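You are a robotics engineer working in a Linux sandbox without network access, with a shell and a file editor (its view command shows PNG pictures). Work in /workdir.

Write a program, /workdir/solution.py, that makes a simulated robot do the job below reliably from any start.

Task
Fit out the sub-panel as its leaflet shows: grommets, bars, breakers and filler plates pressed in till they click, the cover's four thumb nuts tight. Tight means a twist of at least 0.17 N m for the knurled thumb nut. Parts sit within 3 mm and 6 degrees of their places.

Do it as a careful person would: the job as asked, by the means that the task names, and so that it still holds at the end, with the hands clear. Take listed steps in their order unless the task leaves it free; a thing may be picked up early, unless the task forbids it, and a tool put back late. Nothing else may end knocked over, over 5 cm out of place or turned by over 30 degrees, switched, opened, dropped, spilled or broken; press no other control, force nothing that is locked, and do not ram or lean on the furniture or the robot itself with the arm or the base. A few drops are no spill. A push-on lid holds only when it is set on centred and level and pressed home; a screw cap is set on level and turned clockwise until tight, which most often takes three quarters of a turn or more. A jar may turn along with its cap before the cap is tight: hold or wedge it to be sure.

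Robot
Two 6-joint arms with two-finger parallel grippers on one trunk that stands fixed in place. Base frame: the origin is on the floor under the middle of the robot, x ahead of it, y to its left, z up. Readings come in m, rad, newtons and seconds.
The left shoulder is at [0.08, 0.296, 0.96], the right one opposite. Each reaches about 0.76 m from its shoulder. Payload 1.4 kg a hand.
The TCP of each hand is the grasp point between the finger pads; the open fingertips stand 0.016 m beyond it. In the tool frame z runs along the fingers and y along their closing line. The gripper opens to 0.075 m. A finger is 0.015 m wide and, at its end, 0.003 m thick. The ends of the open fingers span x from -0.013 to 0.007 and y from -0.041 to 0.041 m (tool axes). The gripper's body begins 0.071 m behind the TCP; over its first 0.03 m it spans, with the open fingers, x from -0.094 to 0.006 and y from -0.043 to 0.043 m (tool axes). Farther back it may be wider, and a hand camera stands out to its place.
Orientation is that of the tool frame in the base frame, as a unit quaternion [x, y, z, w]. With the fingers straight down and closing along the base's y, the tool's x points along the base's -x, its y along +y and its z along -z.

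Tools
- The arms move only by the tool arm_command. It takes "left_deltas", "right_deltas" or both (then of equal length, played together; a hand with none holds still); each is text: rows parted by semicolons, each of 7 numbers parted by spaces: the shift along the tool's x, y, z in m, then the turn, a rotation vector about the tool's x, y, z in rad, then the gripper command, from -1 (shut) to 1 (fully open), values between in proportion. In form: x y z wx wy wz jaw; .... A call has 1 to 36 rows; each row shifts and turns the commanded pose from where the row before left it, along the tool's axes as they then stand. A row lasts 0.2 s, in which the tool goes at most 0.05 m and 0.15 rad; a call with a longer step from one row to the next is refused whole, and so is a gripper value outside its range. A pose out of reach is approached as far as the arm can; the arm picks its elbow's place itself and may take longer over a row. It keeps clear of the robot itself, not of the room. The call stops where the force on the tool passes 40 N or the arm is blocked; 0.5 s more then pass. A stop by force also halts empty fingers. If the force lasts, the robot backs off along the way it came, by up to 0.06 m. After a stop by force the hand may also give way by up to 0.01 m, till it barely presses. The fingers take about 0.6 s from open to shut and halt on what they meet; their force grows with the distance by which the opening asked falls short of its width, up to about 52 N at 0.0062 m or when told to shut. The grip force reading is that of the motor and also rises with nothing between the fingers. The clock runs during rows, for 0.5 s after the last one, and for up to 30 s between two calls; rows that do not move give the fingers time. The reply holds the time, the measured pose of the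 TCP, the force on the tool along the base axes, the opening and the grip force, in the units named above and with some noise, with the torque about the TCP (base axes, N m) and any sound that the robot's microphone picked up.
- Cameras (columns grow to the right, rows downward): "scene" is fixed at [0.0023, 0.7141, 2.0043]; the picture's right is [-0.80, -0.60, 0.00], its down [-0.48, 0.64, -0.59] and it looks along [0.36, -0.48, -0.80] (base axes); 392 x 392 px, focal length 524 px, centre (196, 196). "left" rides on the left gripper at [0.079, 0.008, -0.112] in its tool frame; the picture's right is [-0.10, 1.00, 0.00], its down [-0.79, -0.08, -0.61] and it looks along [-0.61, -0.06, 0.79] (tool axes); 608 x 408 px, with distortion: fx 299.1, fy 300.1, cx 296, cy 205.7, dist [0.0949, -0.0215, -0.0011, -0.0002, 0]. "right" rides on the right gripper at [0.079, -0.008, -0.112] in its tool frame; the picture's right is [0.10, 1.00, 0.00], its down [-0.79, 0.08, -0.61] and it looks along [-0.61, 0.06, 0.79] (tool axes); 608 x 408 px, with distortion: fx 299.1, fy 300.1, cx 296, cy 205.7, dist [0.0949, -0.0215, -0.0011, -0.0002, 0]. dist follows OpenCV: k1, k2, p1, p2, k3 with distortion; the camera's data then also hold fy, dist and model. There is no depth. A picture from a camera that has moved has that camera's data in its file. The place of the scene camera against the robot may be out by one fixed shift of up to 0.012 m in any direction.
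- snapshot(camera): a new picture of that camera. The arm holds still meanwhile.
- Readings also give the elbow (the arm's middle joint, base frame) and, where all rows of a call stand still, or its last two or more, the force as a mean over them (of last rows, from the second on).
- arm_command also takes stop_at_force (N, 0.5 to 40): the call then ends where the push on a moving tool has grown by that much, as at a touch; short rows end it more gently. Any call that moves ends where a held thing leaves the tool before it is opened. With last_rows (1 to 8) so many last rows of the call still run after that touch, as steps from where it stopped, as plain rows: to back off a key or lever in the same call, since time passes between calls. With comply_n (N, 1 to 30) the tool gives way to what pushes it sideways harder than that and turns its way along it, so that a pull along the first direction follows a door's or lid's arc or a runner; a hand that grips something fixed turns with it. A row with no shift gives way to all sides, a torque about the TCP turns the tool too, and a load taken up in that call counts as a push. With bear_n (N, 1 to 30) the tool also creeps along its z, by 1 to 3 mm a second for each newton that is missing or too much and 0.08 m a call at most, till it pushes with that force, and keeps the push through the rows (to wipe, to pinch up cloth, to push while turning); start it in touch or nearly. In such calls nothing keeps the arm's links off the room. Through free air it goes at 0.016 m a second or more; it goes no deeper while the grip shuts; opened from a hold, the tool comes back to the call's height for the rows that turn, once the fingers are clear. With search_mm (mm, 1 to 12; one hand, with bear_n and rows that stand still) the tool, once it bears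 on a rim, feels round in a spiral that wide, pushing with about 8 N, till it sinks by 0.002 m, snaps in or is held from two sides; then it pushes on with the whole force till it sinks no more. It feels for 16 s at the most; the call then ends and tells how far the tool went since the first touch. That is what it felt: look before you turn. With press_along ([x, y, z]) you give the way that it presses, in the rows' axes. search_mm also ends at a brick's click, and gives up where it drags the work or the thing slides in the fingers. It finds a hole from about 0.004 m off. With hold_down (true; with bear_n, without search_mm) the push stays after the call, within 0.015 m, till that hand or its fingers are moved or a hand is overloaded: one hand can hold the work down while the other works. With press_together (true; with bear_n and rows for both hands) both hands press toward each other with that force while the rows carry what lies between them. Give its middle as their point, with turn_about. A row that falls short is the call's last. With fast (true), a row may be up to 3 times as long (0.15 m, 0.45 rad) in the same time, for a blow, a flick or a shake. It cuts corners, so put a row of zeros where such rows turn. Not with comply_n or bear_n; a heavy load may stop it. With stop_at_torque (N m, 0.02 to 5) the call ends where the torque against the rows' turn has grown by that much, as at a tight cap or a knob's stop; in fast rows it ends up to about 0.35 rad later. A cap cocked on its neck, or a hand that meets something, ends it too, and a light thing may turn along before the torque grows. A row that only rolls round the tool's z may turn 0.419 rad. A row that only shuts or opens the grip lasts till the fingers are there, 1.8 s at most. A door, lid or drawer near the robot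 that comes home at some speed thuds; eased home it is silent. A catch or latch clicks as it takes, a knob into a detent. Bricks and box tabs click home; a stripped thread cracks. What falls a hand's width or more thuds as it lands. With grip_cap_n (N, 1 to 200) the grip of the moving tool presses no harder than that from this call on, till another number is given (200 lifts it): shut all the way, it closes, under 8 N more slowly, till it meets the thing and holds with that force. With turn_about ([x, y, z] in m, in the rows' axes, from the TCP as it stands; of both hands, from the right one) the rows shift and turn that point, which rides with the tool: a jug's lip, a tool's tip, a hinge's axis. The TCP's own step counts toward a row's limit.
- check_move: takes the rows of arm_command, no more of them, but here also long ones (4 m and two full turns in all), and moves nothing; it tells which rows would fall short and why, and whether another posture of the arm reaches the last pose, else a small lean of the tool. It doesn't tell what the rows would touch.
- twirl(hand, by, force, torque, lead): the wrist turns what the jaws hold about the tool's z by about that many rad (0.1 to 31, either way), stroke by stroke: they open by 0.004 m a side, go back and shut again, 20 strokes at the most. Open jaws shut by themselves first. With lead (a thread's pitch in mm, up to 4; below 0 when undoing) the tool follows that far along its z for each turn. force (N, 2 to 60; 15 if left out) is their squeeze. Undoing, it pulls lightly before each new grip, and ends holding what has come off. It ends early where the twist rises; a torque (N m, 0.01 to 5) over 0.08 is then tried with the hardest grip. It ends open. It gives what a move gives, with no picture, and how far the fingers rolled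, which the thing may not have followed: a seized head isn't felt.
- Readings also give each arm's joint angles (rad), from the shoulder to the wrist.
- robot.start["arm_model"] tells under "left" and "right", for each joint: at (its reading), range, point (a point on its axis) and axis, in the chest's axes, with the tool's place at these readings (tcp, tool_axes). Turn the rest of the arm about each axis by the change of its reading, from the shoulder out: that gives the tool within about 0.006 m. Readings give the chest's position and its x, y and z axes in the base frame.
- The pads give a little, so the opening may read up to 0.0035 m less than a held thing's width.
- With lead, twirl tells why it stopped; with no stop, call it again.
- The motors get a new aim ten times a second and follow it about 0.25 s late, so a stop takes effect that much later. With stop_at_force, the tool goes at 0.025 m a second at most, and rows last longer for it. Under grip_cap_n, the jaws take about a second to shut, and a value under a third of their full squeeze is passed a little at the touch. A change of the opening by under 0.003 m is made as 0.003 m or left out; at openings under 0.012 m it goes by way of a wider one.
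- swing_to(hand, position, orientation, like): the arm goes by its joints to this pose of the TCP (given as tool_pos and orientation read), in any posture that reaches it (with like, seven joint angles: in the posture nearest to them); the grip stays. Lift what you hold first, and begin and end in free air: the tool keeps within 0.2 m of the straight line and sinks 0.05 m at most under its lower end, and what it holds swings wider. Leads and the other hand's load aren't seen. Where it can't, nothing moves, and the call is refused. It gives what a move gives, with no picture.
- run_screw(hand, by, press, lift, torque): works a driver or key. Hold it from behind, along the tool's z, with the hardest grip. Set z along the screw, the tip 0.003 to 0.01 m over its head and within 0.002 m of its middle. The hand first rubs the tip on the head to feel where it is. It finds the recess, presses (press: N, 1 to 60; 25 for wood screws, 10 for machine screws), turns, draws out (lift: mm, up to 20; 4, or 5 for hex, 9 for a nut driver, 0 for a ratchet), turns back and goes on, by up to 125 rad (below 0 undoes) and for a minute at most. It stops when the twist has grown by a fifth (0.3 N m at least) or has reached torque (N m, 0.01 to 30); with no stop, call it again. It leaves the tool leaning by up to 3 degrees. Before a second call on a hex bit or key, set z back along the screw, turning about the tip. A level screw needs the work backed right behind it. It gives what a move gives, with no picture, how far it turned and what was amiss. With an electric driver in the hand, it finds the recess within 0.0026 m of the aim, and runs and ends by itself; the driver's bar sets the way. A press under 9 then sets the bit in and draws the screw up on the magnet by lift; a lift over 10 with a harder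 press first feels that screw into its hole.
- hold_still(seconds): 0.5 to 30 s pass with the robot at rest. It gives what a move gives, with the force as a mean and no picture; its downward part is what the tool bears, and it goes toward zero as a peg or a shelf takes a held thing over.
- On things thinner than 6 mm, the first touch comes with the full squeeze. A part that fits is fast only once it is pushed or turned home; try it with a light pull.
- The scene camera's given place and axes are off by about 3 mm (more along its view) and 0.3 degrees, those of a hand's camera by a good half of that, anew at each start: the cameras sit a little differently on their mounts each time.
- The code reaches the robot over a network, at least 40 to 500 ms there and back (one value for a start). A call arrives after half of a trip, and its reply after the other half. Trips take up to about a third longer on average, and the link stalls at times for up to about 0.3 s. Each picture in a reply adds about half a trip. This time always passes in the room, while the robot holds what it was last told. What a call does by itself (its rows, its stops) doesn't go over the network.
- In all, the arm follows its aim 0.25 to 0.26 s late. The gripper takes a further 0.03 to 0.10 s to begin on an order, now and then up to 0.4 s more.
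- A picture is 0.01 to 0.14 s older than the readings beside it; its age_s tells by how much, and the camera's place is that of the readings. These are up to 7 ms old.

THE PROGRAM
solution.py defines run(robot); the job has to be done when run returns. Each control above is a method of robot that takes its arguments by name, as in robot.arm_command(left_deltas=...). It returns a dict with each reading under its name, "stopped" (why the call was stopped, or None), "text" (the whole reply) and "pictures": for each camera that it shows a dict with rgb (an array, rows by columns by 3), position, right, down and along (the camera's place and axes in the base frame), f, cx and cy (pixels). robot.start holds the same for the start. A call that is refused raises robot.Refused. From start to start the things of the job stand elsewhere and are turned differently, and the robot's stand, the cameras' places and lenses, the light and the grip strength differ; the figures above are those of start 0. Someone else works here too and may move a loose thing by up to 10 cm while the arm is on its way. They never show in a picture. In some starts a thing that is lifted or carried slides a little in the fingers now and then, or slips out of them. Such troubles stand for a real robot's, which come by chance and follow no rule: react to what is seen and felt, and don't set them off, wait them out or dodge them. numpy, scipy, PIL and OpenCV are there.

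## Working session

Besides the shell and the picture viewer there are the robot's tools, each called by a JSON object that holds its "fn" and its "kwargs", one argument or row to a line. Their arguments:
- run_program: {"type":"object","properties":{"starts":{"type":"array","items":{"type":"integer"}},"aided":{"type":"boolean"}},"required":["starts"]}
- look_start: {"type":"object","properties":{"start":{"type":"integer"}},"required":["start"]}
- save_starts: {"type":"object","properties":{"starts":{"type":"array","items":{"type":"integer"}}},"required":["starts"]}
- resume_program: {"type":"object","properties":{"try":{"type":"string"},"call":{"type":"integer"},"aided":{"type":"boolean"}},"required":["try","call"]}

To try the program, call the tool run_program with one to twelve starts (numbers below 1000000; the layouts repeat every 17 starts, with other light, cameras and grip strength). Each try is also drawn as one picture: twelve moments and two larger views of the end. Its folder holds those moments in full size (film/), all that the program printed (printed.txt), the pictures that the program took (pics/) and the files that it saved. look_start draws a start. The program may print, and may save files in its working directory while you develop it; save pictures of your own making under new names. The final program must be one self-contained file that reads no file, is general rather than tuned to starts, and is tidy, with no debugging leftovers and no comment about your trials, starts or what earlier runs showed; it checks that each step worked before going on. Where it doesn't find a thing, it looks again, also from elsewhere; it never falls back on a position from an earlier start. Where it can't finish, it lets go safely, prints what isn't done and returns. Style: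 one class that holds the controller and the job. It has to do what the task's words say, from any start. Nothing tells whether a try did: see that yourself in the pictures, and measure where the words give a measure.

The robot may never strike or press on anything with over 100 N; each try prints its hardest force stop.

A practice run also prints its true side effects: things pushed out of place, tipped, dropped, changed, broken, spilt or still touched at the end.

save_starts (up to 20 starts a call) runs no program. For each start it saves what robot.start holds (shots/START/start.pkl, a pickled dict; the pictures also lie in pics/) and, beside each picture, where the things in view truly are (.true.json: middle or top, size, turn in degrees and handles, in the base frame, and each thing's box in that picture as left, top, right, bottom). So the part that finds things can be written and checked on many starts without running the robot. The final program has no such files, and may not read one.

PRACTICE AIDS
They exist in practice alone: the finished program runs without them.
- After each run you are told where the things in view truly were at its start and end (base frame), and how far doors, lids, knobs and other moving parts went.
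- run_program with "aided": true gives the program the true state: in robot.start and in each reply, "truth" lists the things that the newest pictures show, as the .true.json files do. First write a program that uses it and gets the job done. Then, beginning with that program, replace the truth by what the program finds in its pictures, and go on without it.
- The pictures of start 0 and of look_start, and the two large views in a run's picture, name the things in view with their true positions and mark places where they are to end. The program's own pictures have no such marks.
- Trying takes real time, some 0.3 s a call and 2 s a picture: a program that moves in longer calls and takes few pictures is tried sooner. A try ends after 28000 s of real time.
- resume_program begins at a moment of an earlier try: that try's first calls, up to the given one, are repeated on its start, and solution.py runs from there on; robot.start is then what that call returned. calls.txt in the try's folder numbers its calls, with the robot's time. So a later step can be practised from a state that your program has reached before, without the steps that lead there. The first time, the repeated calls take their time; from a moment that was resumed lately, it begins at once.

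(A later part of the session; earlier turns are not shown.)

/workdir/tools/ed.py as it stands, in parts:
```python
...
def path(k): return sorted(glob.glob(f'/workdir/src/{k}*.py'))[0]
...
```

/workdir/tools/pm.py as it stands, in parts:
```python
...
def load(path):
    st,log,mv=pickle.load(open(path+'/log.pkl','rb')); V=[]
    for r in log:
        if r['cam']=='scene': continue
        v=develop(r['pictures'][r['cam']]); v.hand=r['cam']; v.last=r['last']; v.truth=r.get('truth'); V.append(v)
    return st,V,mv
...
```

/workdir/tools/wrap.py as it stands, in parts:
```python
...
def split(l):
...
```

View /tmp/s.png

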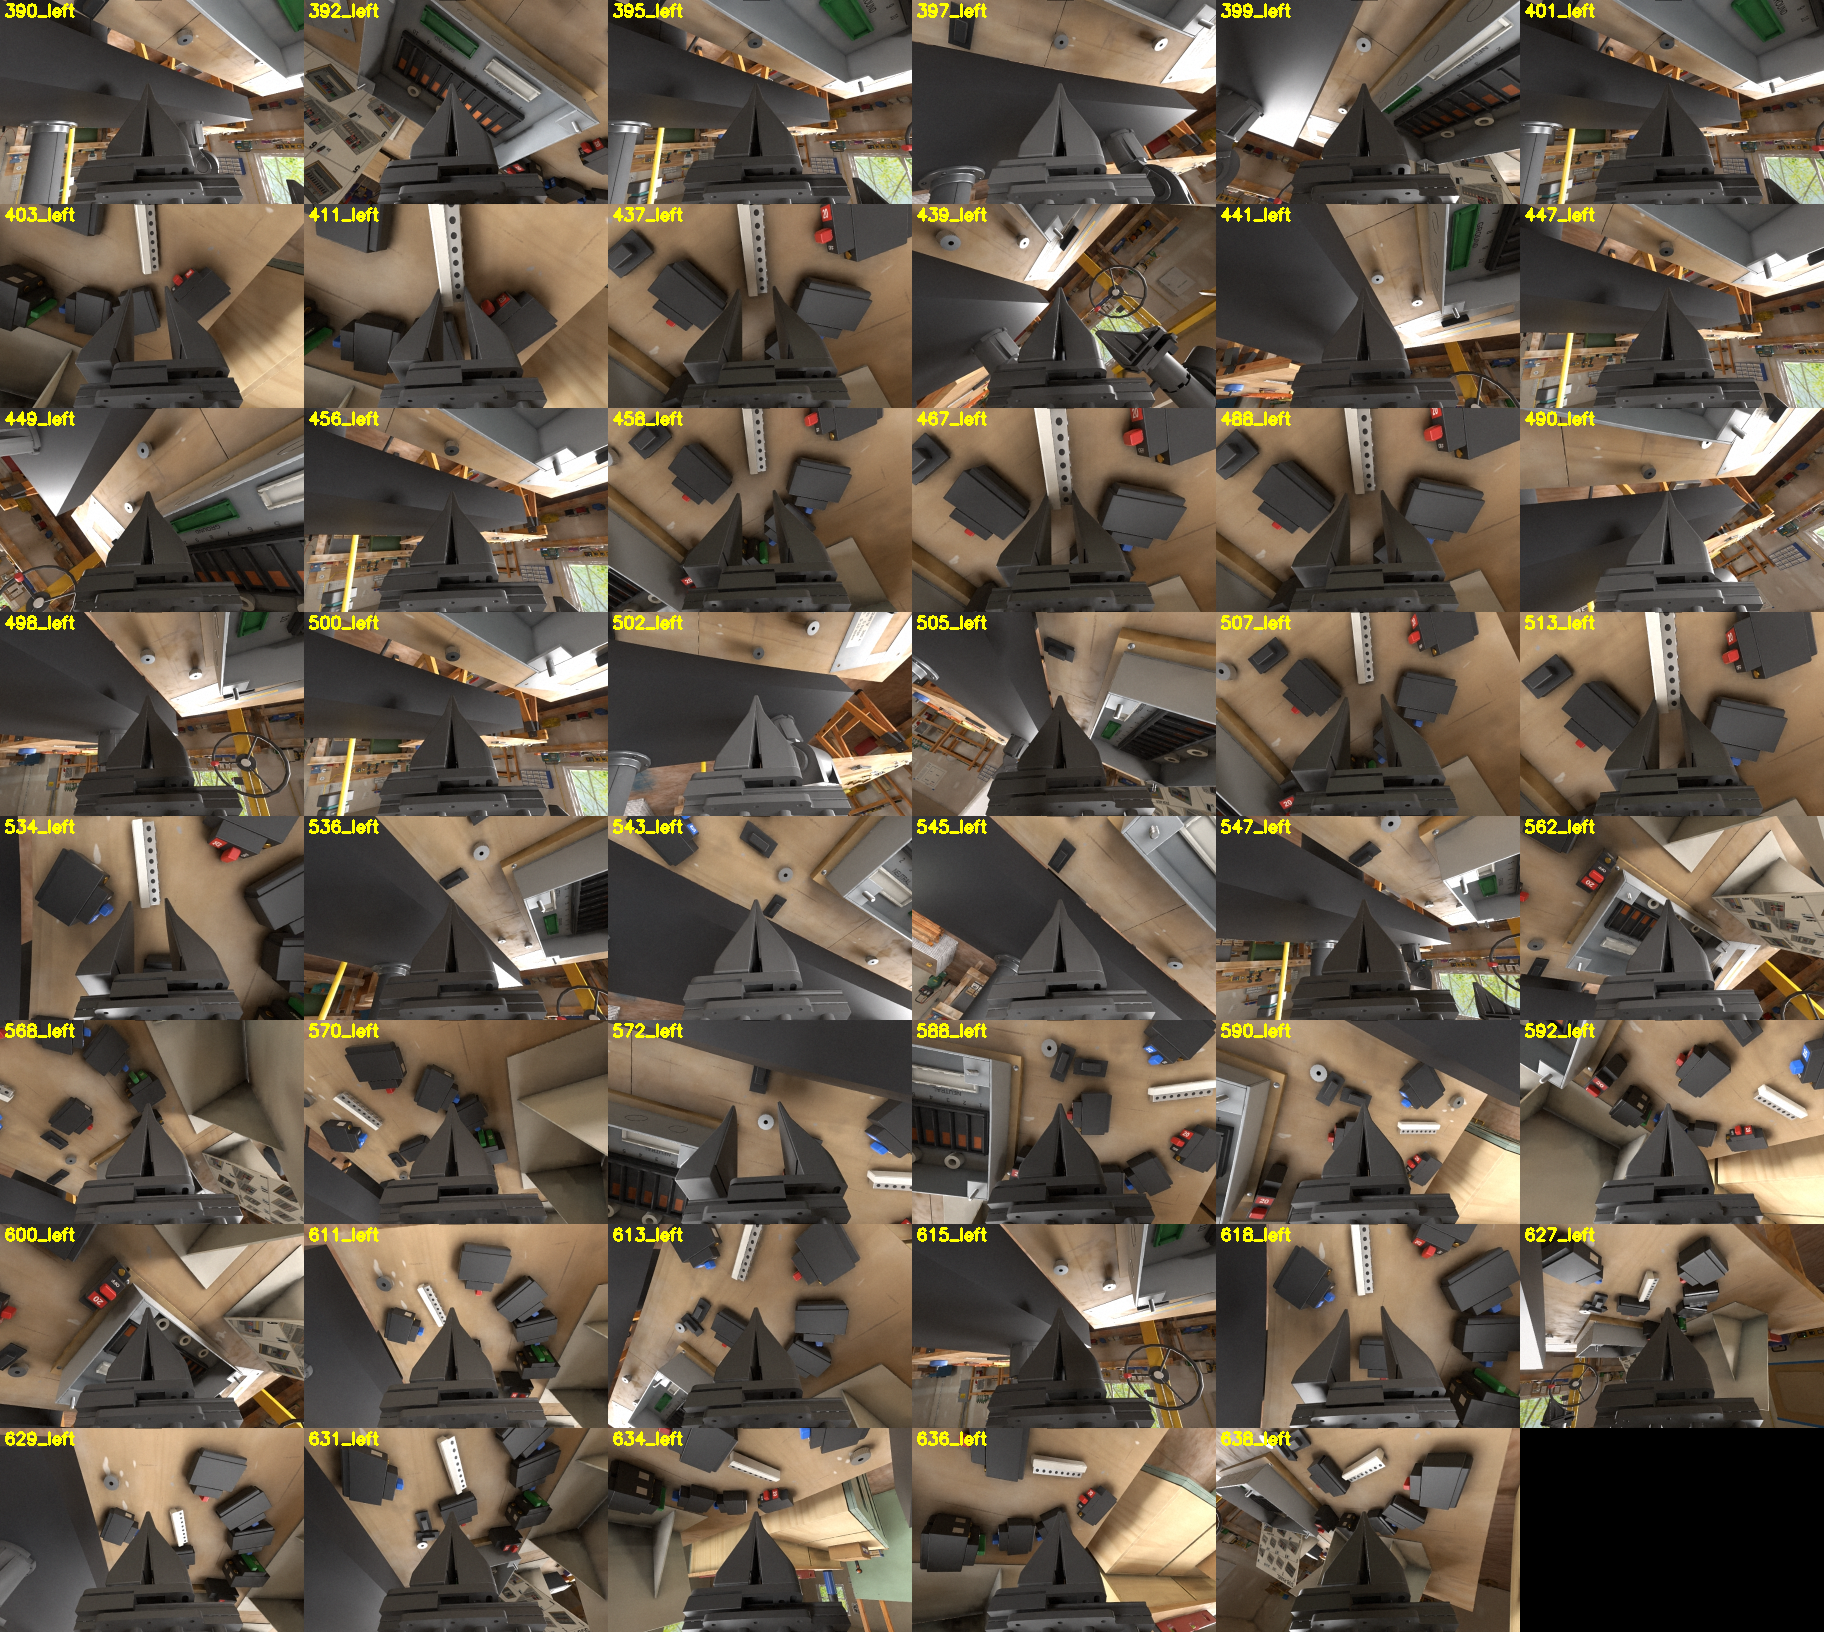

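```bash
cd /workdir; tools/r <<'EOF'
import cv2, numpy as np, glob, re, os, json
fs=sorted(glob.glob('/workdir/runs/045_start201/pics/*.png'), key=lambda f:int(os.path.basename(f).split('_')[0]))
fs=[f for f in fs if 140<=int(os.path.basename(f).split('_')[0])<=345]
print(len(fs))
ims=[]
for f in fs:
    im=cv2.resize(cv2.imread(f),(304,204),interpolation=cv2.INTER_AREA)
    cv2.putText(im,os.path.basename(f)[:-4],(4,16),0,0.55,(0,255,255),2)
    ims.append(im)
while len(ims)%6: ims.append(np.zeros_like(ims[0]))
cv2.imwrite('/tmp/s.png',np.vstack([np.hstack(ims[i:i+6]) for i in range(0,len(ims),6)]))
EOF
awk '$1>195 && $1<300' runs/045_start201/calls.txt | awk '{printf "%s:%s:%s ", $1,$2,substr($4,1,4)} END{print ""}' | fold -w 250; cat src/i_act.py
```

```text
31
196:479.0:snap 197:500.2:arm_ 198:506.0:arm_ 199:506.2:snap 200:507.7:arm_ 201:512.4:arm_ 202:513.9:arm_ 203:515.9:arm_ 204:517.8:arm_ 205:519.3:arm_ 206:520.9:arm_ 207:521.8:arm_ 208:524.0:arm_ 209:525.9:arm_ 210:527.8:arm_ 211:529.6:arm_ 212:531.3:
arm_ 213:533.1:arm_ 214:534.8:arm_ 215:536.5:arm_ 216:538.3:arm_ 217:540.0:arm_ 218:541.8:arm_ 219:544.2:arm_ 220:549.2:arm_ 221:549.5:snap 222:555.9:arm_ 223:556.1:snap 224:561.5:arm_ 225:561.7:snap 226:575.2:arm_ 227:575.4:snap 228:579.9:arm_ 229:5
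80.1:snap 230:584.0:arm_ 231:584.2:snap 232:608.0:arm_ 233:608.3:snap 234:609.8:arm_ 235:614.2:arm_ 236:615.7:arm_ 237:617.7:arm_ 238:619.6:arm_ 239:621.4:arm_ 240:623.3:arm_ 241:625.0:arm_ 242:626.8:arm_ 243:628.5:arm_ 244:630.3:arm_ 245:632.0:arm_ 
246:633.8:arm_ 247:635.6:arm_ 248:638.0:arm_ 249:641.4:arm_ 250:641.6:snap 251:648.6:arm_ 252:648.8:snap 253:653.0:arm_ 254:657.3:arm_ 255:657.5:snap 256:673.4:arm_ 257:680.6:arm_ 258:680.8:snap 259:682.3:arm_ 260:688.9:arm_ 261:690.4:arm_ 262:692.2:
arm_ 263:693.1:arm_ 264:695.3:arm_ 265:697.4:arm_ 266:699.1:arm_ 267:700.9:arm_ 268:702.6:arm_ 269:704.4:arm_ 270:706.1:arm_ 271:707.9:arm_ 272:710.2:arm_ 273:713.9:arm_ 274:714.1:snap 275:720.9:arm_ 276:728.5:arm_ 277:728.7:snap 278:736.5:arm_ 279:7
41.1:arm_ 280:741.3:snap 281:752.1:arm_ 282:752.3:snap 283:758.3:arm_ 284:765.4:arm_ 285:765.6:snap 286:769.5:arm_ 287:769.8:snap 288:806.4:arm_ 289:813.3:arm_ 290:813.5:snap 291:822.0:arm_ 292:823.4:arm_ 293:823.6:snap 294:826.1:arm_ 295:827.6:arm_ 
296:829.2:arm_ 297:830.3:arm_ 298:832.3:arm_ 299:832.5:snap 

    # ------------------------------------------------------------ looking

    def survey(self, attempt=0):
        """Look over the table with both hands, calibrate the arms on the panel and find the parts."""
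        views = []
        for hand in self.hands if not attempt else ():
            self.fit_mount(self.view_of(hand, self.robot.start['pictures'][hand.name]))
        for hand in self.hands:
            if hand.astray:
                self.regain(hand)
            hand.jaw = -1
            self.move(hand, [self.home(hand)])
        for hand in self.hands:
            for heading, reach, height, lean in SURVEY:
                heading = np.radians(heading - 10 * attempt) * hand.side
                at = 0.06 + reach * np.cos(heading), 0.3 * hand.side + reach * np.sin(heading), height
                self.move(hand, [self.joints(hand, aimed(at, heading, np.radians(lean)))])
                views.append(self.snapshot(hand))
            hand.wood = wood_tone(views[-len(SURVEY):])
            self.move(hand, [self.home(hand)])
        self.survey_panel(views)
        for view in views: keep(self, view, 'survey')  #dbg
        self.bounds = [(BACKDROP, self.panel), (CLUTTER, self.panel)]
        self.search(6, views=views)
        self.bounds.pop()
        for _ in range(2):
            if any(map(self.missing, KINDS.values())):
                self.search(4, views=views)
        self.lay_out(views)

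    def survey_panel(self, views):
        """Find the panel in the first views and calibrate both arms on it."""
        spotted = [(view, found) for view in views if (found := self.spot_panel(view))]
        for view, found in sorted(spotted, key=lambda pair: pair[1].score):
            self.panel = view.pose @ found.T
            self.sight_panel(view, found)
        for doubt in (0.04, 0.015) if spotted else ():
            self.calibrate()
            self.sightings = []
            for view in views:
                self.check_panel(self.locate(view), doubt)
        if len({sighting.hand.name for sighting in self.sightings}) < 2:
            raise Setback('the panel does not show to both hands')
        self.calibrate()

    def check_panel(self, view, doubt=0.015):
        """Sight the panel where a view shows it, allowing for so much doubt about the way the camera points."""
        back = inv(view.pose)
        problem = view, PANEL, back @ self.panel, [(model, back @ T) for model, T in self.scene()[2:]]
        found = fit(*problem)
        if found and found.score < 0.56:
            found = seek(*problem, stiffness(0.006, doubt, inv(self.panel) @ view.pose @ frame((0, 0, -0.05))))
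        if found and found.score > 0.5 and found.count > 250:
            self.sight_panel(view, found)

    def look(self, hand):
        """A new picture; where it shows the panel, it adds to the calibration."""
        self.carry()
        view, count = self.snapshot(hand), len(self.sightings)
        self.check_panel(view)
        if len(self.sightings) > count:
            self.calibrate()
            self.locate(view)
            self.carry()
        keep(self, view, _caller())  #dbg
        return view

    def vantages(self, hand, spot, distances):
        """Clear postures that have a spot in the free half of the picture, and the camera's pose at each."""
        toward = np.arctan2(*(spot - hand.arm.links[0])[[Y, X]])
        heading, lean, roll, ahead = grid(toward + np.radians([-60, -30, 0, 30, 60]), np.radians([-20, 0, 18, 36, 54, 72]),
                                          np.radians([-100, -50, 0, 50, 100]), distances).T
        tools = aimed(spot, heading, lean, roll) @ frame(np.outer(ahead, (0.25, 0, -1)) - (0.045, 0, 0))
        postures = self.joints(hand, tools)
        high = put(tools, np.vstack([WRIST.corners, PAD]))[..., Z].min(1) > TABLE_Z + 0.1
        postures = postures[high & (slack(hand.arm, postures) > 0.15)]
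        postures = postures[self.room_along(hand, postures) > 0.012] if len(postures) else postures
        return postures, self.tool(hand, postures) @ self.camera_mount(hand)

    def in_sight(self, camera, spots, without=None):
        """Which of these spots a camera at this pose would see."""
        back = inv(camera)
        P = put(back, spots)
        rays = P / np.maximum(P[:, 2:], 1e-3)
        framed = (np.abs(rays[:, :2]) < (0.85, 0.58)).all(1)
        framed &= (rays[:, Y] < -0.17) | (np.abs(rays[:, X]) > 0.25 + 0.6 * rays[:, Y])
        things = self.scene(without)[1:] + [(TRUNK, np.eye(4))]
        framed[framed] = cast([(model, back @ T) for model, T in things], rays[framed]).depth > P[framed, Z] - 0.003
        return framed

    def shown(self, camera, spots):
        return self.in_sight(camera, spots) * (0.28 / norm(spots - camera[:3, 3])).clip(0, 0.9) ** 2

    def search(self, count, near=None, views=None):
        """Look for the parts that are not known, about a spot or all over, wherever the given views show the least."""
        log('SEARCH', count, near, [k.name for k in KINDS.values() if self.missing(k)])  #dbg
        spots = self.surface(0.02, 0)
        reach = np.min([norm((spots - hand.arm.links[0])[:, :2]) for hand in self.hands], 0)
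        spots = spots[(gaps(self.scene()[1:], spots) > 0.008) & (reach < 0.76) & (spots[:, X] > 0.14)]
        hints = [lost.spot for lost in self.doubts if self.missing(lost.kind)] if near is None else near
        hints = np.reshape(hints, (-1, 1, 3))
        need = np.exp(-(norm((spots - hints)[..., :2]) / 0.12) ** 2).max(0, initial=0.6 * (near is None))
        views = [] if views is None else views

        for view in views:
            need *= 1 - self.shown(view.pose, spots)
        for _ in range(count):
            spot = spots[self.random.choice(len(spots), p=need ** 4 / (need ** 4).sum())]
            some = spots[self.random.choice(len(spots), 150, p=need ** 2 / (need ** 2).sum())]
            options = [(hand, *option) for hand in self.hands if not hand.held
                       for option in zip(*self.vantages(hand, spot, (0.14, 0.22, 0.3)))]
            options = [options[i] for i in self.random.permutation(len(options))[:60]]
            if options:
                hand, posture, _ = max(options, key=lambda option: self.shown(option[2], some).sum())
                with suppress(NoRoom):
                    self.rest(self.other(hand))
                    hand.jaw = -1
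                    self.travel(hand, posture)
                    views.append(self.look(hand))
                    need *= 1 - self.shown(views[-1].pose, spots)
            need *= 1 - 0.5 * (norm(spots - spot) < 0.04)
        self.find_parts(views)

    def carry(self):
        for hand in self.hands:
            if hand.held:
                hand.held.pose = self.tool(hand) @ inv(hand.grip.tool)

    def held_pose(self, view, hand, tool, shift, turn):
        """Fit the held part to a view, from a grip and with so much sliding and turning between the pads."""
        part, mount = hand.held, self.camera_mount(hand)
        others = hand_shapes(hand.width, inv(mount), PALM) + self.around(view, part.pose, part)
        prior = stiffness((shift, 0.0004, shift), (0.01, turn, 0.01), tool @ frame(PAD))
        return seek(view, mirrored(part.kind.model), inv(tool @ mount), others, prior)

    def fit_held(self, view, hand):
        """See how a part sits in the fingers; False if the view tells against it.

        Depth is hard to judge, so it takes strong signs to believe that it has slid."""
        mount, best = self.camera_mount(hand), None
        for spreads in ((0.0005, 0.04) if hand.grip.seen else (0.0015, 0.012), (0.005, 0.02), (0.007, 0.25)):
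            found = self.held_pose(view, hand, hand.grip.tool, *spreads)
            if found:  #dbg
                log(f'   held {found.score:.2f} {found.count}', (twist(inv(hand.grip.tool @ frame(PAD)) @ inv(mount @ found.T) @ frame(PAD)) * 1000).round(1))  #dbg
            if found and found.score > (best.score + 0.17 if best else 0):
                best = found
            if best and best.score > 0.55:
                break
        if best and best.score > 0.3:
            hand.grip.tool, hand.grip.seen = inv(mount @ best.T), hand.grip.seen or best.score > 0.4
            self.carry()
        return not best or best.score > 0.22

    def check_ends(self, view, hand):
        """A breaker's ends look much alike from afar: make sure that the held one is the right way round."""
        tools = about(Z, np.array([0, np.pi])) @ hand.grip.tool
        fits = [self.held_pose(view, hand, tool, 0.002, 0.02) for tool in tools]
        log('   ends', [round((found.good - 0.35).sum()) for found in fits if found])  #dbg
        if all(fits) and (fits[1].good - 0.35).sum() > (fits[0].good - 0.35).sum() + 5:
            hand.grip.tool, hand.grip.seen = tools[1], False
            self.carry()
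            raise Setback('the breaker is held end for end')

    # ------------------------------------------------------------ taking, handing over and standing a part

    def take(self, hand, part, grip):
        """Bring the fingers round a part and shut them; if they miss it, they open and withdraw."""
        pad = grip.tool @ frame(PAD)
        if self.reach(hand, part.pose @ grip.tool):
            off = twist(inv(part.pose @ pad) @ self.tool(hand) @ frame(PAD)) * (1, 0, 1, 0, 1, 0)
            self.set_jaw(hand, 0, grip_cap_n=200)
            log(f'   closed {hand.width * 1000:.1f} of {grip.width * 1000:.1f}', self.reading[hand.name + '_grip_force'])  #dbg
            if -0.0045 < hand.width - grip.width < 0.002 + 1.5 * grip.extra:
                hand.held, hand.grip = part, NS(**{**vars(grip), 'tool': pad @ untwist(off) @ frame(-PAD), 'seen': False,
                                                   'lay': part.pose})
                return True
            self.set_jaw(hand, max(hand.width, grip.width + grip.extra) + 0.012)
        self.withdraw(hand)
        return False

    def check_hold(self, hand):
        if hand.held and hand.width < hand.grip.width - 0.006:
            self.carry()
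            self.forget(hand.held)
            hand.held = None
            raise Setback('the part has left the fingers')

    def let_go(self, hand, spare):
        self.carry()
        hand.held = None
        self.set_jaw(hand, hand.grip.width + hand.grip.extra + spare)

    def approach(self, hands, part, views=()):
        """Take one of these hands to where it sees the most of a part from close by, and otherwise than these views do."""
        spot, dots, best = put(part.pose, part.kind.middle), put(part.pose, part.kind.few[:, :3]), NS(merit=-1)
        for hand in hands:
            for posture, camera in zip(*self.vantages(hand, spot, (0.06, 0.1, 0.15, 0.22))):
                novelty = min([0.1] + [norm((camera - view.pose)[:3, 3]) for view in views])
                merit = novelty * self.in_sight(camera, dots, part).mean() / norm(camera[:3, 3] - spot)
                best = NS(merit=merit, hand=hand, posture=posture) if merit > best.merit else best
        if best.merit < 0:
            raise NoRoom('there is no clear view of the part')
        self.rest(self.other(best.hand))
        self.travel(best.hand, best.posture)
        return best.hand

    def inspect(self, hand, part, postures):
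        """Look closely at a part, best from one of these postures; gives the view if all lies as was thought."""
        self.rest(self.other(hand))
        merits = np.minimum(slack(hand.arm, postures) / 10, self.room_along(hand, postures)).clip(-1, 0.012)
        if merits.max(initial=0) < 0.003:
            self.approach([hand], part)
        else:
            self.travel(hand, postures[merits.argmax()])
        view, spot = self.look(hand), put(part.pose, part.kind.middle)
        return view if self.review(view, part) else self.search(2, spot, [view])

    def pick(self, plan):
        """Check a part by eye and take it, unless it lies otherwise than was planned for or does not come away."""
        hand, part, grip = plan.hand, plan.part, plan.grip
        part.pose, hand.jaw = plan.pose, min(1, 2 * (grip.width + grip.extra + 0.01) / FULL_OPENING - 1)
        tools = part.pose @ grip.tool @ frame(np.outer((0.06, 0.04, 0.02, 0), -UP))
        tools = lifted(tools, (TABLE_Z + 0.105 - tools[:, Z, 3]).clip(0.02 * np.arange(4), 0.1))
        view = self.inspect(hand, part, self.joints(hand, tools))
        if not view or self.identify([self.read_paints(view, part)], part):
            return
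        if self.ease(hand, part.pose[None], subset(grip, None), self.obstacles(part)) < 0.5 * plan.ease:
            return
        if not self.take(hand, part, grip):
            self.forget(part)
            raise Setback('the fingers missed the part')
        try:
            self.withdraw(hand)
        except Setback:
            if hand.held and norm(self.miss(hand, part.pose @ grip.tool)) < 0.015:
                hand.held = None
                self.forget(part)
            raise
        if not grip.extra:
            self.fit_held(self.look(hand), hand)

    def hand_over(self, hand, step):
        taker, part, grip = self.other(hand), hand.held, step.grip
        self.rest(taker)
        self.travel(hand, self.joints(hand, step.pose @ hand.grip.tool))
        self.carry()
        self.set_jaw(taker, grip.width + 0.012)
        self.travel(taker, self.joints(taker, self.way_out(taker, part.pose @ grip.tool)[1]))
        view = self.look(taker)
        others = hand_shapes(hand.width, inv(view.pose) @ self.tool(hand), PALM)
        found = seek(view, part.kind.model, inv(view.pose) @ part.pose, others,
                     stiffness(0.003, 0.025, frame(part.kind.middle)))
        if found: log(f'   offered {found.score:.2f} {found.count}', (twist(inv(part.pose) @ view.pose @ found.T) * 1000).round(1))  #dbg
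        if found and found.score > 0.3:
            part.pose = view.pose @ found.T
        if not self.take(taker, part, grip):
            raise Setback('the other hand missed the part')
        self.let_go(hand, 0.012)
        self.withdraw(hand)
        self.rest(hand)
        self.fit_held(self.look(taker), taker)

    def stand(self, hand, step):
        T = step.pose @ hand.grip.tool
        self.rest(self.other(hand))
        self.travel(hand, self.raised(hand, T, 0.05))
        self.slide(hand, lifted(T, 0.005))
        self.settle(hand, lifted(T, 0.005), 0.002)
        self.slide(hand, lifted(T, -0.003), 0.004, free=False)
        part = hand.held
        self.let_go(hand, 0.01)
        part.pose = frame((put(part.pose, part.kind.middle) - put(step.pose, part.kind.middle)) * (1, 1, 0)) @ step.pose
        self.withdraw(hand)
        self.recheck(self.look(hand), part)

    def put_down(self, hand, shapes=()):
        """Lay the held part on a free place that is clear of these shapes: in a way it can rest, else as it is held."""
        part, kind = hand.held, hand.held.kind
        held = [frame(turn=twist(aimed((0, 0, 0), 0, lean) @ inv(hand.grip.tool))[3:]) @ frame(-kind.middle)
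                for lean in (0, 0.5)]
        lay = frame(turn=twist(hand.grip.lay)[3:]) @ frame(-kind.middle)
        for rests in ([lay] if hand.grip.extra else [rest.pose for rest in kind.rests], held):
            rests = [NS(pose=lifted(T, -put(T, kind.skin)[:, Z].min())) for T in rests]
            places = [poses for rest in rests for poses in self.stages(part, rest, shapes)]
            poses = np.concatenate([np.zeros((0, 4, 4))] + places)
            score = self.ease(hand, poses, subset(hand.grip, None), self.obstacles(part))
            if score.any():
                return self.stand(hand, NS(pose=poses[score.argmax()]))
        if not shapes:
            raise Setback('there is no place to lay the part')
        self.put_down(hand)

    def holder(self):
        return next((hand for hand in self.hands if hand.held), None)

    def in_panel(self, part):
        return (np.abs(put(inv(self.panel) @ part.pose, part.kind.middle)[:2]) < (0.165, 0.105)).all()

    def choose(self, task, parts):
        """The best way to pick up one of some parts for a task, with as few changes of grip as will do."""
        plan = NS(value=0, ease=0)
        for every, depth, enough in ((False, 0, 0.3), (False, 1, 0.1), (False, 2, 0.02), (True, 1, 0.02), (True, 2, 0)):
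            plan = max([plan] + [self.best_pick(part, task, depth, every) for part in parts], key=lambda plan: plan.value)
            if plan.value > enough:
                break
        if plan.value: log(f'pick {task.kind.name} {plan.hand.name} depth {depth} value {plan.value:.2f} then {plan.step.how} ease {plan.ease:.2f}', put(plan.pose, task.kind.middle).round(3))  #dbg
        return plan

    def bring(self, task):
        """Get a part for a task into a hand, held so that it can be seated; gives the hand and the seat.

        One that has fallen into the panel goes first, since it would be in the way."""
        for tries in range(16):
            hand = self.holder()
            if hand is None:
                parts = [part for part in self.loose() if part.kind is task.kind]
                parts = [part for part in parts if self.in_panel(part) and self.mishaps < 5] or parts
                plan = self.choose(task, parts)
                if plan.ease > 0.15 or not self.free(parts, task):
                    if not plan.value:
                        raise NoWay(f'no {task.kind.name} within reach')
                    self.pick(plan)
                continue
            if hand.held.kind is not task.kind or hand.grip.extra:
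                self.put_down(hand)
                continue
            memo = {}
            for depth in range(3):
                (value,), (step,) = self.prospects(hand, hand.held, subset(hand.grip, None), task, depth, memo)
                if value > 0.1 * 0.4 ** depth * 0.6 ** tries:
                    break
            log(f'{step.how} {hand.name} depth {depth} value {value:.2f}')  #dbg
            if not value:
                self.put_down(hand)
            elif step.how == 'seat':
                return hand, inv(self.panel) @ step.pose
            else:
                self.hand_over(hand, step) if step.how == 'hand over' else self.stand(hand, step)
        raise Setback('the part was not brought to its seat')
```

View /tmp/s.png

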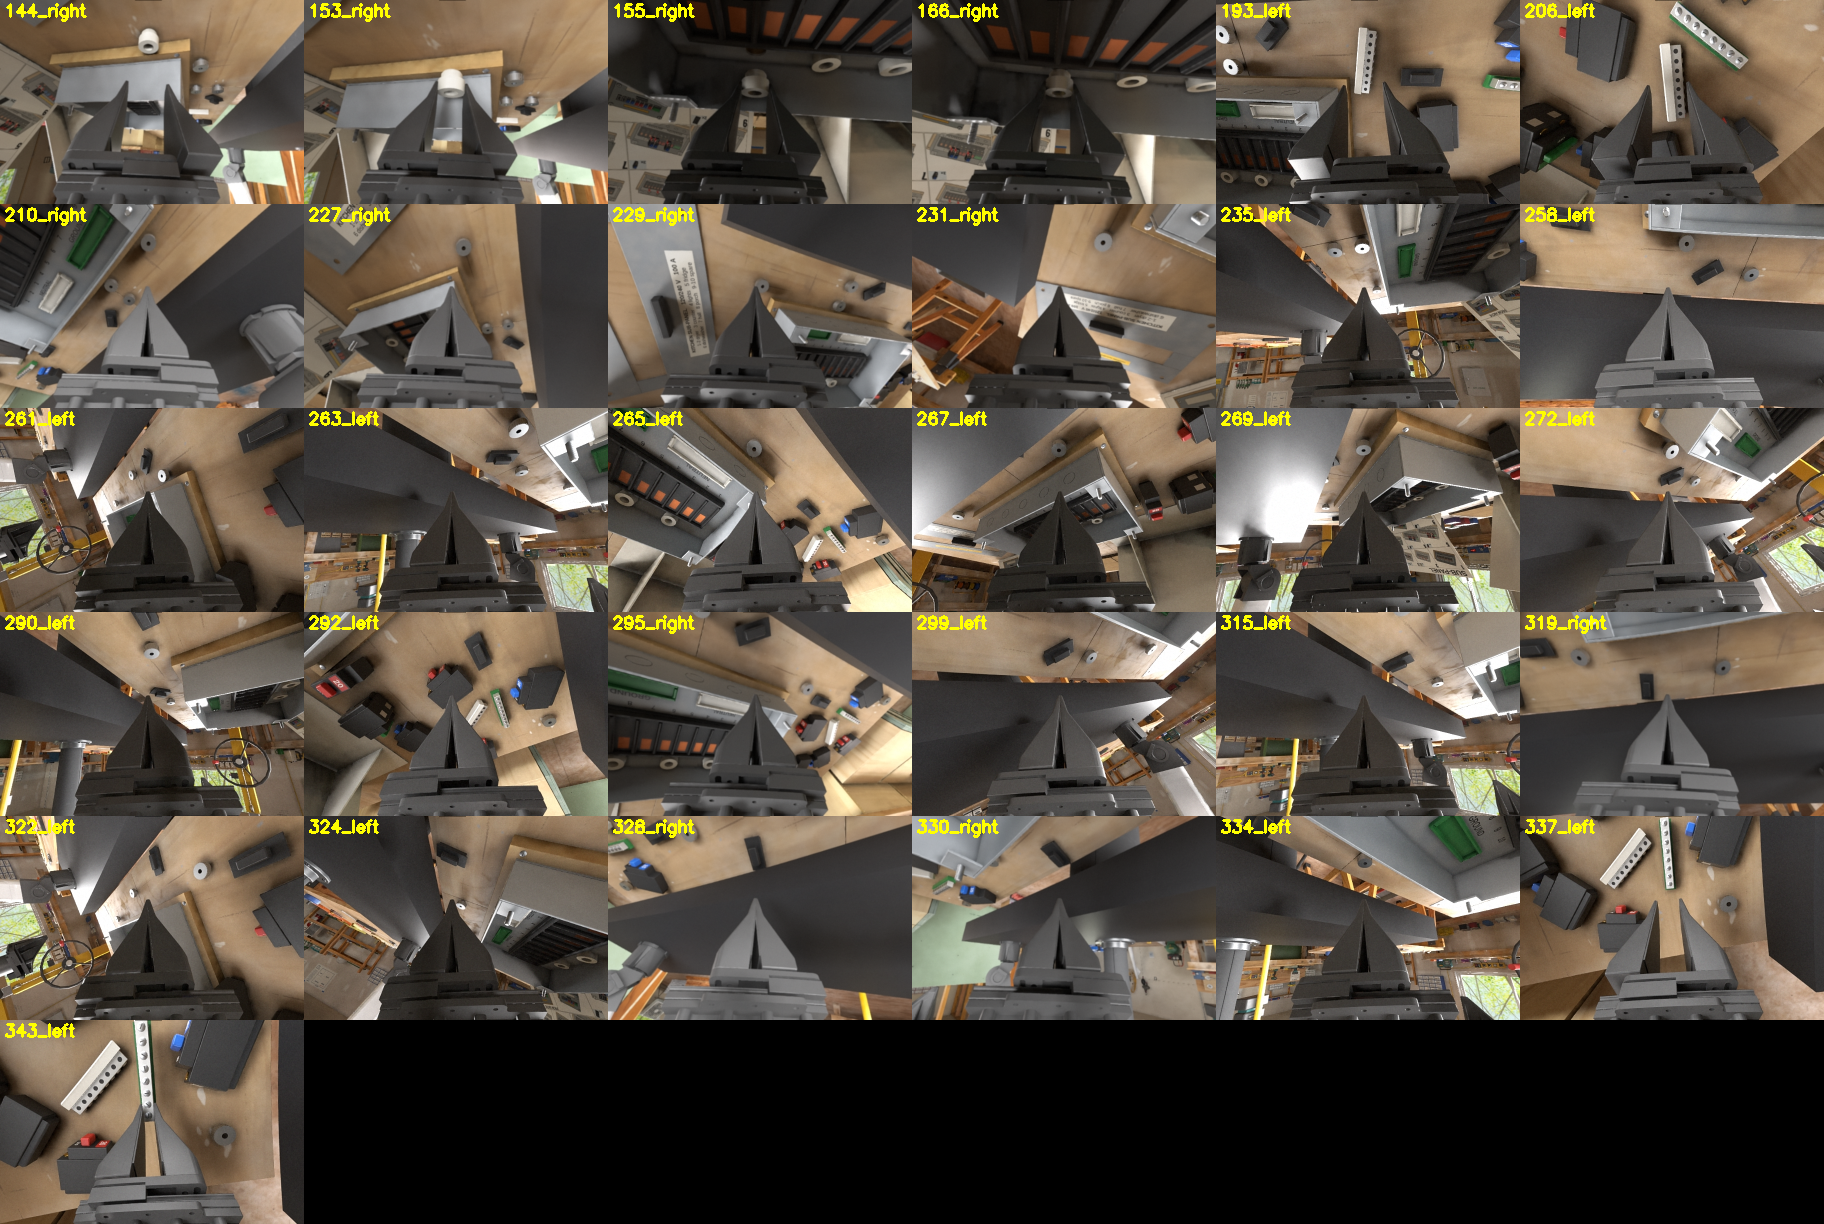

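```bash
cd /workdir; tools/r <<'EOF'
import cv2, numpy as np, glob, re, os, json
fs=sorted(glob.glob('/workdir/runs/045_start201/pics/*.png'), key=lambda f:int(os.path.basename(f).split('_')[0]))
fs=[f for f in fs if 343<=int(os.path.basename(f).split('_')[0])<=387]
print(len(fs))
ims=[]
for f in fs:
    im=cv2.resize(cv2.imread(f),(456,306),interpolation=cv2.INTER_AREA)
    j=json.load(open(f[:-4]+'.json'))
    print(os.path.basename(f), j['position'], j['along'])
    cv2.putText(im,os.path.basename(f)[:-4],(4,16),0,0.55,(0,255,255),2)
    ims.append(im)
while len(ims)%4: ims.append(np.zeros_like(ims[0]))
cv2.imwrite('/tmp/s.png',np.vstack([np.hstack(ims[i:i+4]) for i in range(0,len(ims),4)]))
EOF
awk '$1>299 && $1<345' runs/045_start201/calls.txt | awk '{printf "%s:%s:%s ", $1,$2,substr($4,1,4)} END{print ""}' | fold -w 250; cat src/f_motion.py
```

```text
14
343_left.png [0.2536, 0.2938, 0.9274] [0.1029, 0.2325, -0.9671]
348_left.png [0.1842, 0.5103, 0.9196] [0.5645, -0.769, -0.3]
350_left.png [0.2773, 0.4563, 1.0041] [-0.0474, -0.6102, -0.7909]
353_left.png [0.4256, 0.2006, 1.0081] [-0.1669, 0.4048, -0.899]
356_right.png [0.2437, -0.0896, 1.0313] [0.5042, 0.4105, -0.7598]
358_right.png [0.3567, -0.525, 1.0115] [0.0899, 0.5834, -0.8073]
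361_left.png [0.1813, 0.2127, 1.0846] [-0.2295, -0.5944, -0.7707]
363_left.png [0.1791, 0.476, 0.9839] [0.2138, -0.6946, -0.6869]
366_left.png [0.4101, 0.2937, 1.0814] [-0.4083, -0.4633, -0.7865]
369_right.png [0.2174, -0.4371, 0.9846] [0.4915, -0.7902, -0.3663]
371_right.png [0.054, -0.5611, 0.9441] [0.9081, 0.0229, -0.4181]
373_right.png [0.3627, -0.4653, 0.9929] [0.394, 0.8186, -0.4178]
376_right.png [0.1842, -0.0172, 0.9915] [0.3022, -0.6142, -0.729]
387_right.png [0.2021, -0.1762, 1.0101] [0.3297, -0.0358, -0.9434]
300:835.4:arm_ 301:836.4:swin 302:837.3:swin 303:842.2:arm_ 304:842.4:snap 305:846.6:arm_ 306:846.8:snap 307:854.2:arm_ 308:854.5:snap 309:869.6:arm_ 310:874.2:arm_ 311:874.5:snap 312:879.5:arm_ 313:879.7:snap 314:885.0:arm_ 315:890.7:arm_ 316:891.0:
snap 317:896.6:arm_ 318:896.8:snap 319:901.5:arm_ 320:901.7:snap 321:908.5:arm_ 322:911.2:arm_ 323:911.5:snap 324:915.6:arm_ 325:915.8:snap 326:920.3:arm_ 327:920.5:snap 328:952.3:arm_ 329:952.6:snap 330:954.0:arm_ 331:960.5:arm_ 332:962.1:arm_ 333:9
64.3:arm_ 334:966.6:arm_ 335:969.0:arm_ 336:971.3:arm_ 337:973.7:arm_ 338:976.3:arm_ 339:981.1:arm_ 340:981.4:snap 341:985.5:arm_ 342:992.3:arm_ 343:992.5:snap 344:999.8:arm_ 

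    # ------------------------------------------------------------ moving

    def hear(self, reply):
        self.reading = reply
        self.clicked |= 'snap' in reply.get('heard', '')
        for hand in self.hands:
            self.read(hand)
        odd = {k: v for k, v in self.reading.items() if not k.startswith(('left_', 'right_', 'chest', 'left joints', 'right joints', 'stops so')) and k not in ('time', 'text', 'pictures', 'truth') and v}  #dbg
        if odd: log('   reply:', odd.get('stopped', '')[:70], odd.get('heard', ''), [k for k in odd if not k.startswith(('stopped', 'heard'))] or '')  #dbg

    def command(self, hand, rows, **options):
        text = ';'.join(' '.join(f'{v:.6f}' for v in (*row, hand.jaw)) for row in rows)
        self.hear(self.robot.arm_command(**{hand.name + '_deltas': text}, **options))
        short = [text for key, text in self.reading.items() if 'out of reach' in key]
        if self.reading['stopped'] or short:
            for each in self.hands if self.reading['stopped'] else [hand]:
                each.aim, each.astray, each.strain = each.q + each.bias, True, np.zeros(6)
        if self.reading['stopped'] or short and np.abs(rows).max() > 1e-6:
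            raise Setback(self.reading['stopped'] or short[0])

    def send(self, hand, aims, **options):
        """Command a list of postures, one a row unless that is too long a step."""
        aims = np.vstack([hand.aim, np.clip(aims, *(hand.arm.limits + (0.02, -0.02)).T)])
        while (rows := self.rows(hand, aims, 0.048, 0.146)).max() > 1:
            aims = np.vstack([aims[0], *(np.linspace(a, b, 2 + int(n))[1:] for a, b, n in zip(aims, aims[1:], rows))])
        for i in range(1, len(aims), 36):
            poses = forward(hand.arm, np.vstack([hand.aim, aims[i:i + 36]]))
            self.command(hand, twist(inv(poses[:-1]) @ poses[1:]), **options)
            hand.aim = aims[i:i + 36][-1]
            self.check_hold(hand)

    @staticmethod
    def rows(hand, postures, shift, turn):
        """How many rows of this size it takes from each posture to the next."""
        poses = forward(hand.arm, postures)
        moves = twist(inv(poses[:-1]) @ poses[1:])
        return np.maximum(norm(moves[:, :3]) / shift, norm(moves[:, 3:]) / turn)

    def glide(self, hand, postures, step=0.04, **options):
        """Aim through these postures, easing in and out; after a long way, give the links time to catch up."""
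        knots = np.vstack([hand.aim, postures])
        fine = np.vstack([np.linspace(a, b, 12, endpoint=False) for a, b in zip(knots, knots[1:])] + [knots[-1]])
        swing = np.abs(np.diff(fine[:, :3], axis=0)).max(1)
        rows = np.r_[0, np.cumsum(np.maximum(self.rows(hand, fine, step, min(0.13, 5 * step)), swing / 0.11) + 1e-9)]
        count = int(np.ceil(rows[-1])) + (2 if rows[-1] > 1 else 0)
        pace = np.minimum(np.minimum(np.arange(count), np.arange(count)[::-1]) + 0.7, 2.2)
        times = np.cumsum(np.r_[pace, np.zeros(min(5, int(swing.sum() / 0.1)))]) / pace.sum() * rows[-1]
        self.send(hand, np.array([np.interp(times, rows, column) for column in fine.T]).T, **options)

    def set_jaw(self, hand, width, **options):
        hand.jaw = float(np.clip(2 * width / FULL_OPENING - 1, -1, 1))
        self.send(hand, [hand.aim], **options)

    def snapshot(self, hand):
        return self.view_of(hand, self.robot.snapshot(camera=hand.name)['pictures'][hand.name])

    @staticmethod
    def rates(hand, q, point=(0, 0, 0)):
        """Shift of a point of the tool, and its turn, per turn of each joint (base axes)."""
        F = link_frames(hand.arm, q)
        axes = np.array([F[j][:3, AXES[j]] for j in range(6)])
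        return np.c_[np.cross(axes, put(F[6], point) - np.array([T[:3, 3] for T in F[:6]])), axes].T

    @staticmethod
    def friction(hand, q):
        """How far each joint's aim has to lead before it moves."""
        return STICTION * (1, 2 * norm(forward(hand.arm, q)[:2, 3] - hand.arm.links[0, :2]), 1, 1, 1, 1)

    def move(self, hand, postures, step=0.04, free=True, **options):
        """Bring the readings along these postures, allowing for the joints' friction; in free air, learn their sag."""
        knots = np.vstack([hand.q - hand.strain, postures])
        way, friction = np.tanh(np.diff(knots, axis=0) / 0.0015), self.friction(hand, knots[-1])
        hand.strain = np.zeros(6)
        self.glide(hand, knots + hand.bias + friction * np.vstack([way[:1], way]), step, **options)
        if norm(hand.force) > 18:
            self.send(hand, [hand.q + hand.bias / 2])
            raise Setback('the hand has met something')
        if free and norm(hand.force) < 11:
            lag = hand.aim - hand.q
            hand.bias += 0.5 * (lag - friction * way[-1] - hand.bias) * (np.abs(knots[-1] - knots[-2]) > 0.0015)
            hand.bias = hand.bias.clip(lag - friction - 0.004, lag + friction + 0.004).clip(-0.035, 0.035)

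    def slide(self, hand, T, step=0.012, free=True):
        """Take the tool to T in a straight line."""
        here = self.tool(hand)
        way = twist(inv(here) @ T)
        shares = np.linspace(0, 1, 2 + int(norm(way[:3]) / 0.02 + norm(way[3:]) / 0.1))[1:, None]
        self.move(hand, self.joints(hand, here @ untwist(shares * way)), step, free)

    def miss(self, hand, T, point=PAD):
        return put(self.tool(hand), point) - put(T, point)

    def correct(self, hand, T, point, spare=0.002, free=True):
        """One step toward T that leaves small errors of height and turn alone, since chasing them only adds jitter."""
        here, miss = self.tool(hand), self.miss(hand, T, point)
        turn, pivot = twist(T @ inv(here))[3:], put(here, point)
        shift = miss.clip(-spare, spare) * UP - miss
        self.slide(hand, frame(pivot + shift, turn - turn.clip(-0.008, 0.008)) @ frame(-pivot) @ here, 0.006, free)

    def settle(self, hand, T, within=0.001, point=PAD, tries=8, spare=0.002):
        """Correct till a point of the tool is where it should be; gives how far it stays off."""
        trace = []  #dbg
        for _ in range(tries):
            miss = self.miss(hand, T, point)
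            trace.append(f'{norm(miss[:2]) * 1000:.1f}/{miss[Z] * 1000:.0f}')  #dbg
            if norm(miss[:2]) < within and abs(miss[Z]) < spare:
                break
            self.correct(hand, T, point, spare / 2)
        log('   settle', *trace, (self.miss(hand, T, point) * 1000).round(1))  #dbg
        return norm(self.miss(hand, T, point))

    def press(self, hand, T, forces, point):
        """Push with these forces, one a row, at a point of the tool that is kept over its place at T."""
        q = self.joints(hand, lifted(T, self.miss(hand, T, point)[Z]))
        push = forces @ self.rates(hand, q, point)[:3] / SPRINGS
        self.send(hand, q + hand.bias + (1 + FLEX) * push + self.friction(hand, q) * np.tanh(push / 0.004))
        hand.strain = FLEX * push[-1]

    def way_out(self, hand, T):
        """Poses on the roomiest straight way from T: where the hand first comes clear of things, and a little farther."""
        angles, lengths = np.radians(np.arange(-80, 81, 16)), np.arange(0.005, 0.1, 0.005)
        ways = np.vstack([UP, np.c_[np.sin(angles), 0 * angles, -np.cos(angles)] @ T[:3, :3].T])
        tools = frame(ways[:, None] * lengths[:, None]) @ T
        postures = self.joints(hand, tools.reshape(-1, 4, 4))
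        room = self.room_along(hand, postures).clip(max=0.009)
        room = np.minimum(room, (slack(hand.arm, postures) - 0.03) / 3).reshape(len(ways), -1)
        ends = (room >= room.max(1, keepdims=True) - 0.001).argmax(1)
        merit = [np.r_[r[:end + 1], np.full(8, r[end])][:8].mean() + r[:end + 1].min() / 2 - 0.02 * lengths[end]
                 for r, end in zip(room, ends)]
        k = np.argmax(merit + (0.03 if hand.held else 0.0008) * ways[:, Z] - 0.0008 * ways @ T[:3, Z])
        farther = ends[k] + np.cumprod(room[k, ends[k] + 1:ends[k] + 4] > room[k, ends[k]] - 0.002).sum()
        return tools[k, ends[k]], tools[k, farther]

    def raised(self, hand, T, height):
        """The posture at a height over T, or as high as the arm can go there."""
        postures = self.joints(hand, lifted(T, np.linspace(height, 0, 9)))
        return postures[np.minimum(slack(hand.arm, postures), 0.03).argmax()]

    def withdraw(self, hand):
        if hand.astray:
            self.regain(hand)
        self.slide(hand, self.way_out(hand, self.tool(hand))[1])

    def reach(self, hand, T, within=0.005):
        """Bring the hand in among the parts; False if it does not get there."""
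        near, far = self.way_out(hand, T)
        if norm(self.miss(hand, far)) > 0.03:
            self.travel(hand, self.joints(hand, far))
        for _ in range(2):
            self.slide(hand, near)
            if self.settle(hand, near, 0.0015) < within:
                self.slide(hand, T)
                return self.settle(hand, T, 0.0013, tries=4) < within
            self.regain(hand, 0.003)
        return False

    def regain(self, hand, rise=0.0):
        """After a halt the commanded pose is not known exactly: command one outright."""
        T = lifted(forward(hand.arm, hand.q + hand.bias), rise)
        if slack(hand.arm, inverse(hand.arm, T)) < 0.02:
            T = forward(hand.arm, hand.q + 0.1 * (self.home(hand) - hand.q))
        try:
            self.hear(self.robot.swing_to(hand=hand.name, position=T[:3, 3].tolist(),
                                          like=self.reading[hand.name + '_joint angles'],
                                          orientation=Rotation.from_matrix(T[:3, :3]).as_quat().tolist()))
        except self.robot.Refused as refusal:
            log('   regain refused', refusal)  #dbg
            return
        hand.astray = bool(self.reading['stopped'])
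        hand.aim = hand.q + hand.bias if hand.astray else inverse(hand.arm, T)
        log('   regain', ((hand.aim - hand.q) * 1000).round(), self.reading['stopped'])  #dbg

    @staticmethod
    def limb_room(hand, postures, things):
        frames = link_frames(hand.arm, postures)
        points = np.concatenate([put(frames[j], pts) for j, pts in LIMB_POINTS.items()], -2)
        return gaps(things, points, 0.07).min(-1) - 0.038

    def arm_room(self, hand, postures, things, widths):
        """The room between an arm and some things. The robot goes by its readings to keep clear of its own trunk."""
        room = np.minimum(hand_room(things, self.tool(hand, postures), widths), self.limb_room(hand, postures, things))
        return np.minimum(room, hand_room([(TRUNK, np.eye(4))], forward(hand.arm, postures + hand.bias), widths) - 0.002)

    def room_along(self, hand, postures):
        """The room that the arm and what it holds have at each posture."""
        tools, things = self.tool(hand, postures), self.obstacles(hand.held) + self.arm_shapes(self.other(hand))
        room = self.arm_room(hand, postures, things, max(hand.width, (hand.jaw + 1) / 2 * FULL_OPENING))
        if hand.held:
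            room = np.minimum(room, gaps(things, put(tools @ inv(hand.grip.tool), hand.held.kind.skin)).min(-1))
        bulk = gaps([(BULK, self.tool(self.other(hand)))], put(tools, BULK_POINTS), 0.1).min(-1) - 0.06
        return np.minimum(room, np.maximum(bulk, bulk / 10 + 0.004))

    def ways(self, hand, start, goal):
        """Lists of postures that lead from a start to a goal, the simplest first."""
        rise, home = np.array([0, -0.12, 0, 0.12, 0, 0]), self.home(hand)
        for via in ([], [np.r_[goal[0], home[1:]]], [home]):
            for a, b in ((0, 0), (1, 1), (2, 1), (1, 2), (2, 2), (3, 3), (4, 4)):
                yield [start + a * rise, *via, goal + b * rise, goal]
        for spread in np.linspace(0.1, 0.5, 40):
            shares = self.random.uniform(0, 0.6, (2, 6))
            yield [*(start, goal) + shares * (home - (start, goal)) + self.random.normal(0, spread / 2, (2, 6)), goal]

    def best_way(self, hand, start, goal):
        """The simplest way that is clear, by how much it is so, and whether it at least touches nothing."""
        ends, best = np.minimum(self.room_along(hand, np.array([start, goal])), 0.016), NS(margin=-1)
        for count, way in enumerate(self.ways(hand, start, goal)):
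            knots = np.vstack([start, np.clip(way, *(hand.arm.limits + (0.03, -0.03)).T)])
            path = between(knots, 0.03)
            needs = [0.13 * np.abs(path - q).max(1) + 0.8 * end - 0.001 for q, end in zip((start, goal), ends)]
            need = np.min(needs, 0).clip(max=0.013)
            room = np.minimum(self.room_along(hand, path), (slack(hand.arm, path) + 0.1) / 5)
            if (room - need).min() > best.margin:
                best = NS(margin=(room - need).min(), postures=knots[1:][norm(np.diff(knots, axis=0)) > 0],
                          clear=bool((room - need.clip(max=0.002)).min() > -0.001))
            if best.margin > -0.0001 * max(0, count - 20):
                break
        log(f'   travel {hand.name} way {count} room {best.margin * 1000:.0f} ends', (ends * 1000).round())  #dbg
        return best

    def escape(self, hand, q):
        """Postures that wind from a tight spot up into the open.

        A tree of small steps grows where it is roomy, high and new."""
        pads, steps, parents, uses = self.tool(hand, q[None]) @ frame(PAD), np.zeros((1, 6)), np.array([-1]), np.zeros(1)
        postures, rooms, scale = q[None], self.room_along(hand, q[None]), np.repeat([0.004, 0.03], 3)
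        for _ in range(120):
            heights = pads[:, Z, 3] - TABLE_Z
            if ((heights > 0.14) & (rooms > 0.012)).any():
                way = [np.argmax((heights > 0.14) & (rooms > 0.012))]
                while parents[way[0]] >= 0:
                    way.insert(0, parents[way[0]])
                log(f'   escape {len(way)} of {len(pads)} room {rooms[way[1:]].min(initial=1) * 1000:.1f}')  #dbg
                return np.vstack([q, (postures[way[:-1]] + postures[way[1:]]) / 2])
            cells = np.unique(np.round(twist(pads @ inv(pads[0])) / scale / 4), axis=0, return_inverse=True)[1].ravel()
            odds = np.exp(25 * heights + 250 * rooms.clip(max=0.013)) / np.bincount(cells)[cells] / (1 + uses) ** 2
            stems = self.random.choice(len(pads), 150, p=odds / odds.sum())
            np.add.at(uses, stems, 0.2)
            tries = (0.8 * steps[stems] + self.random.normal(0, 0.8, (150, 6))).clip(-2, 2)
            tried = self.joints(hand, pads[stems] @ untwist(tries * scale) @ frame(-PAD))
            room = np.minimum(self.room_along(hand, tried), (slack(hand.arm, tried) - 0.02) / 3)
            good = room > np.minimum(rooms[stems] - 0.0002, 0.003)
            good &= room > min(rooms[0], 0.003) - 0.0006
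            pads, steps, parents, uses, postures, rooms = (np.concatenate([old, new[good]]) for old, new in zip(
                (pads, steps, parents, uses, postures, rooms),
                (self.tool(hand, tried) @ frame(PAD), tries, stems, 0 * room, tried, room)))
        raise NoRoom('there is no clear way')

    def travel(self, hand, goal):
        """Go to a posture by the simplest way that is clear."""
        if hand.astray:
            self.regain(hand)
        if self.room_along(hand, hand.q[None])[0] < 0.005:
            self.withdraw(hand)
        if self.room_along(hand, goal[None])[0] < -0.002:
            raise NoRoom('there is no room for the hand')
        way = self.best_way(hand, hand.q, goal)
        legs = [(way.postures, 0.04)] * way.clear
        if way.margin < -0.007 or not way.clear:
            with suppress(NoRoom):
                out, back = self.escape(hand, hand.q), self.escape(hand, goal)
                way = self.best_way(hand, out[-1], back[-1])
                legs = [(out[1:], 0.008), (way.postures, 0.04), (back[-2::-1], 0.008)] if way.clear else legs
        if not legs:
            raise NoRoom('there is no clear way')
        for postures, step in legs:
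            if len(postures):
                self.move(hand, postures, step)

    def home(self, hand):
        return self.joints(hand, aimed((0.2, 0.38 * hand.side, 1.0), 0.5 * hand.side, 0))

    def rest(self, hand):
        if np.abs(hand.q - self.home(hand)).max() > 0.1:
            self.travel(hand, self.home(hand))
```

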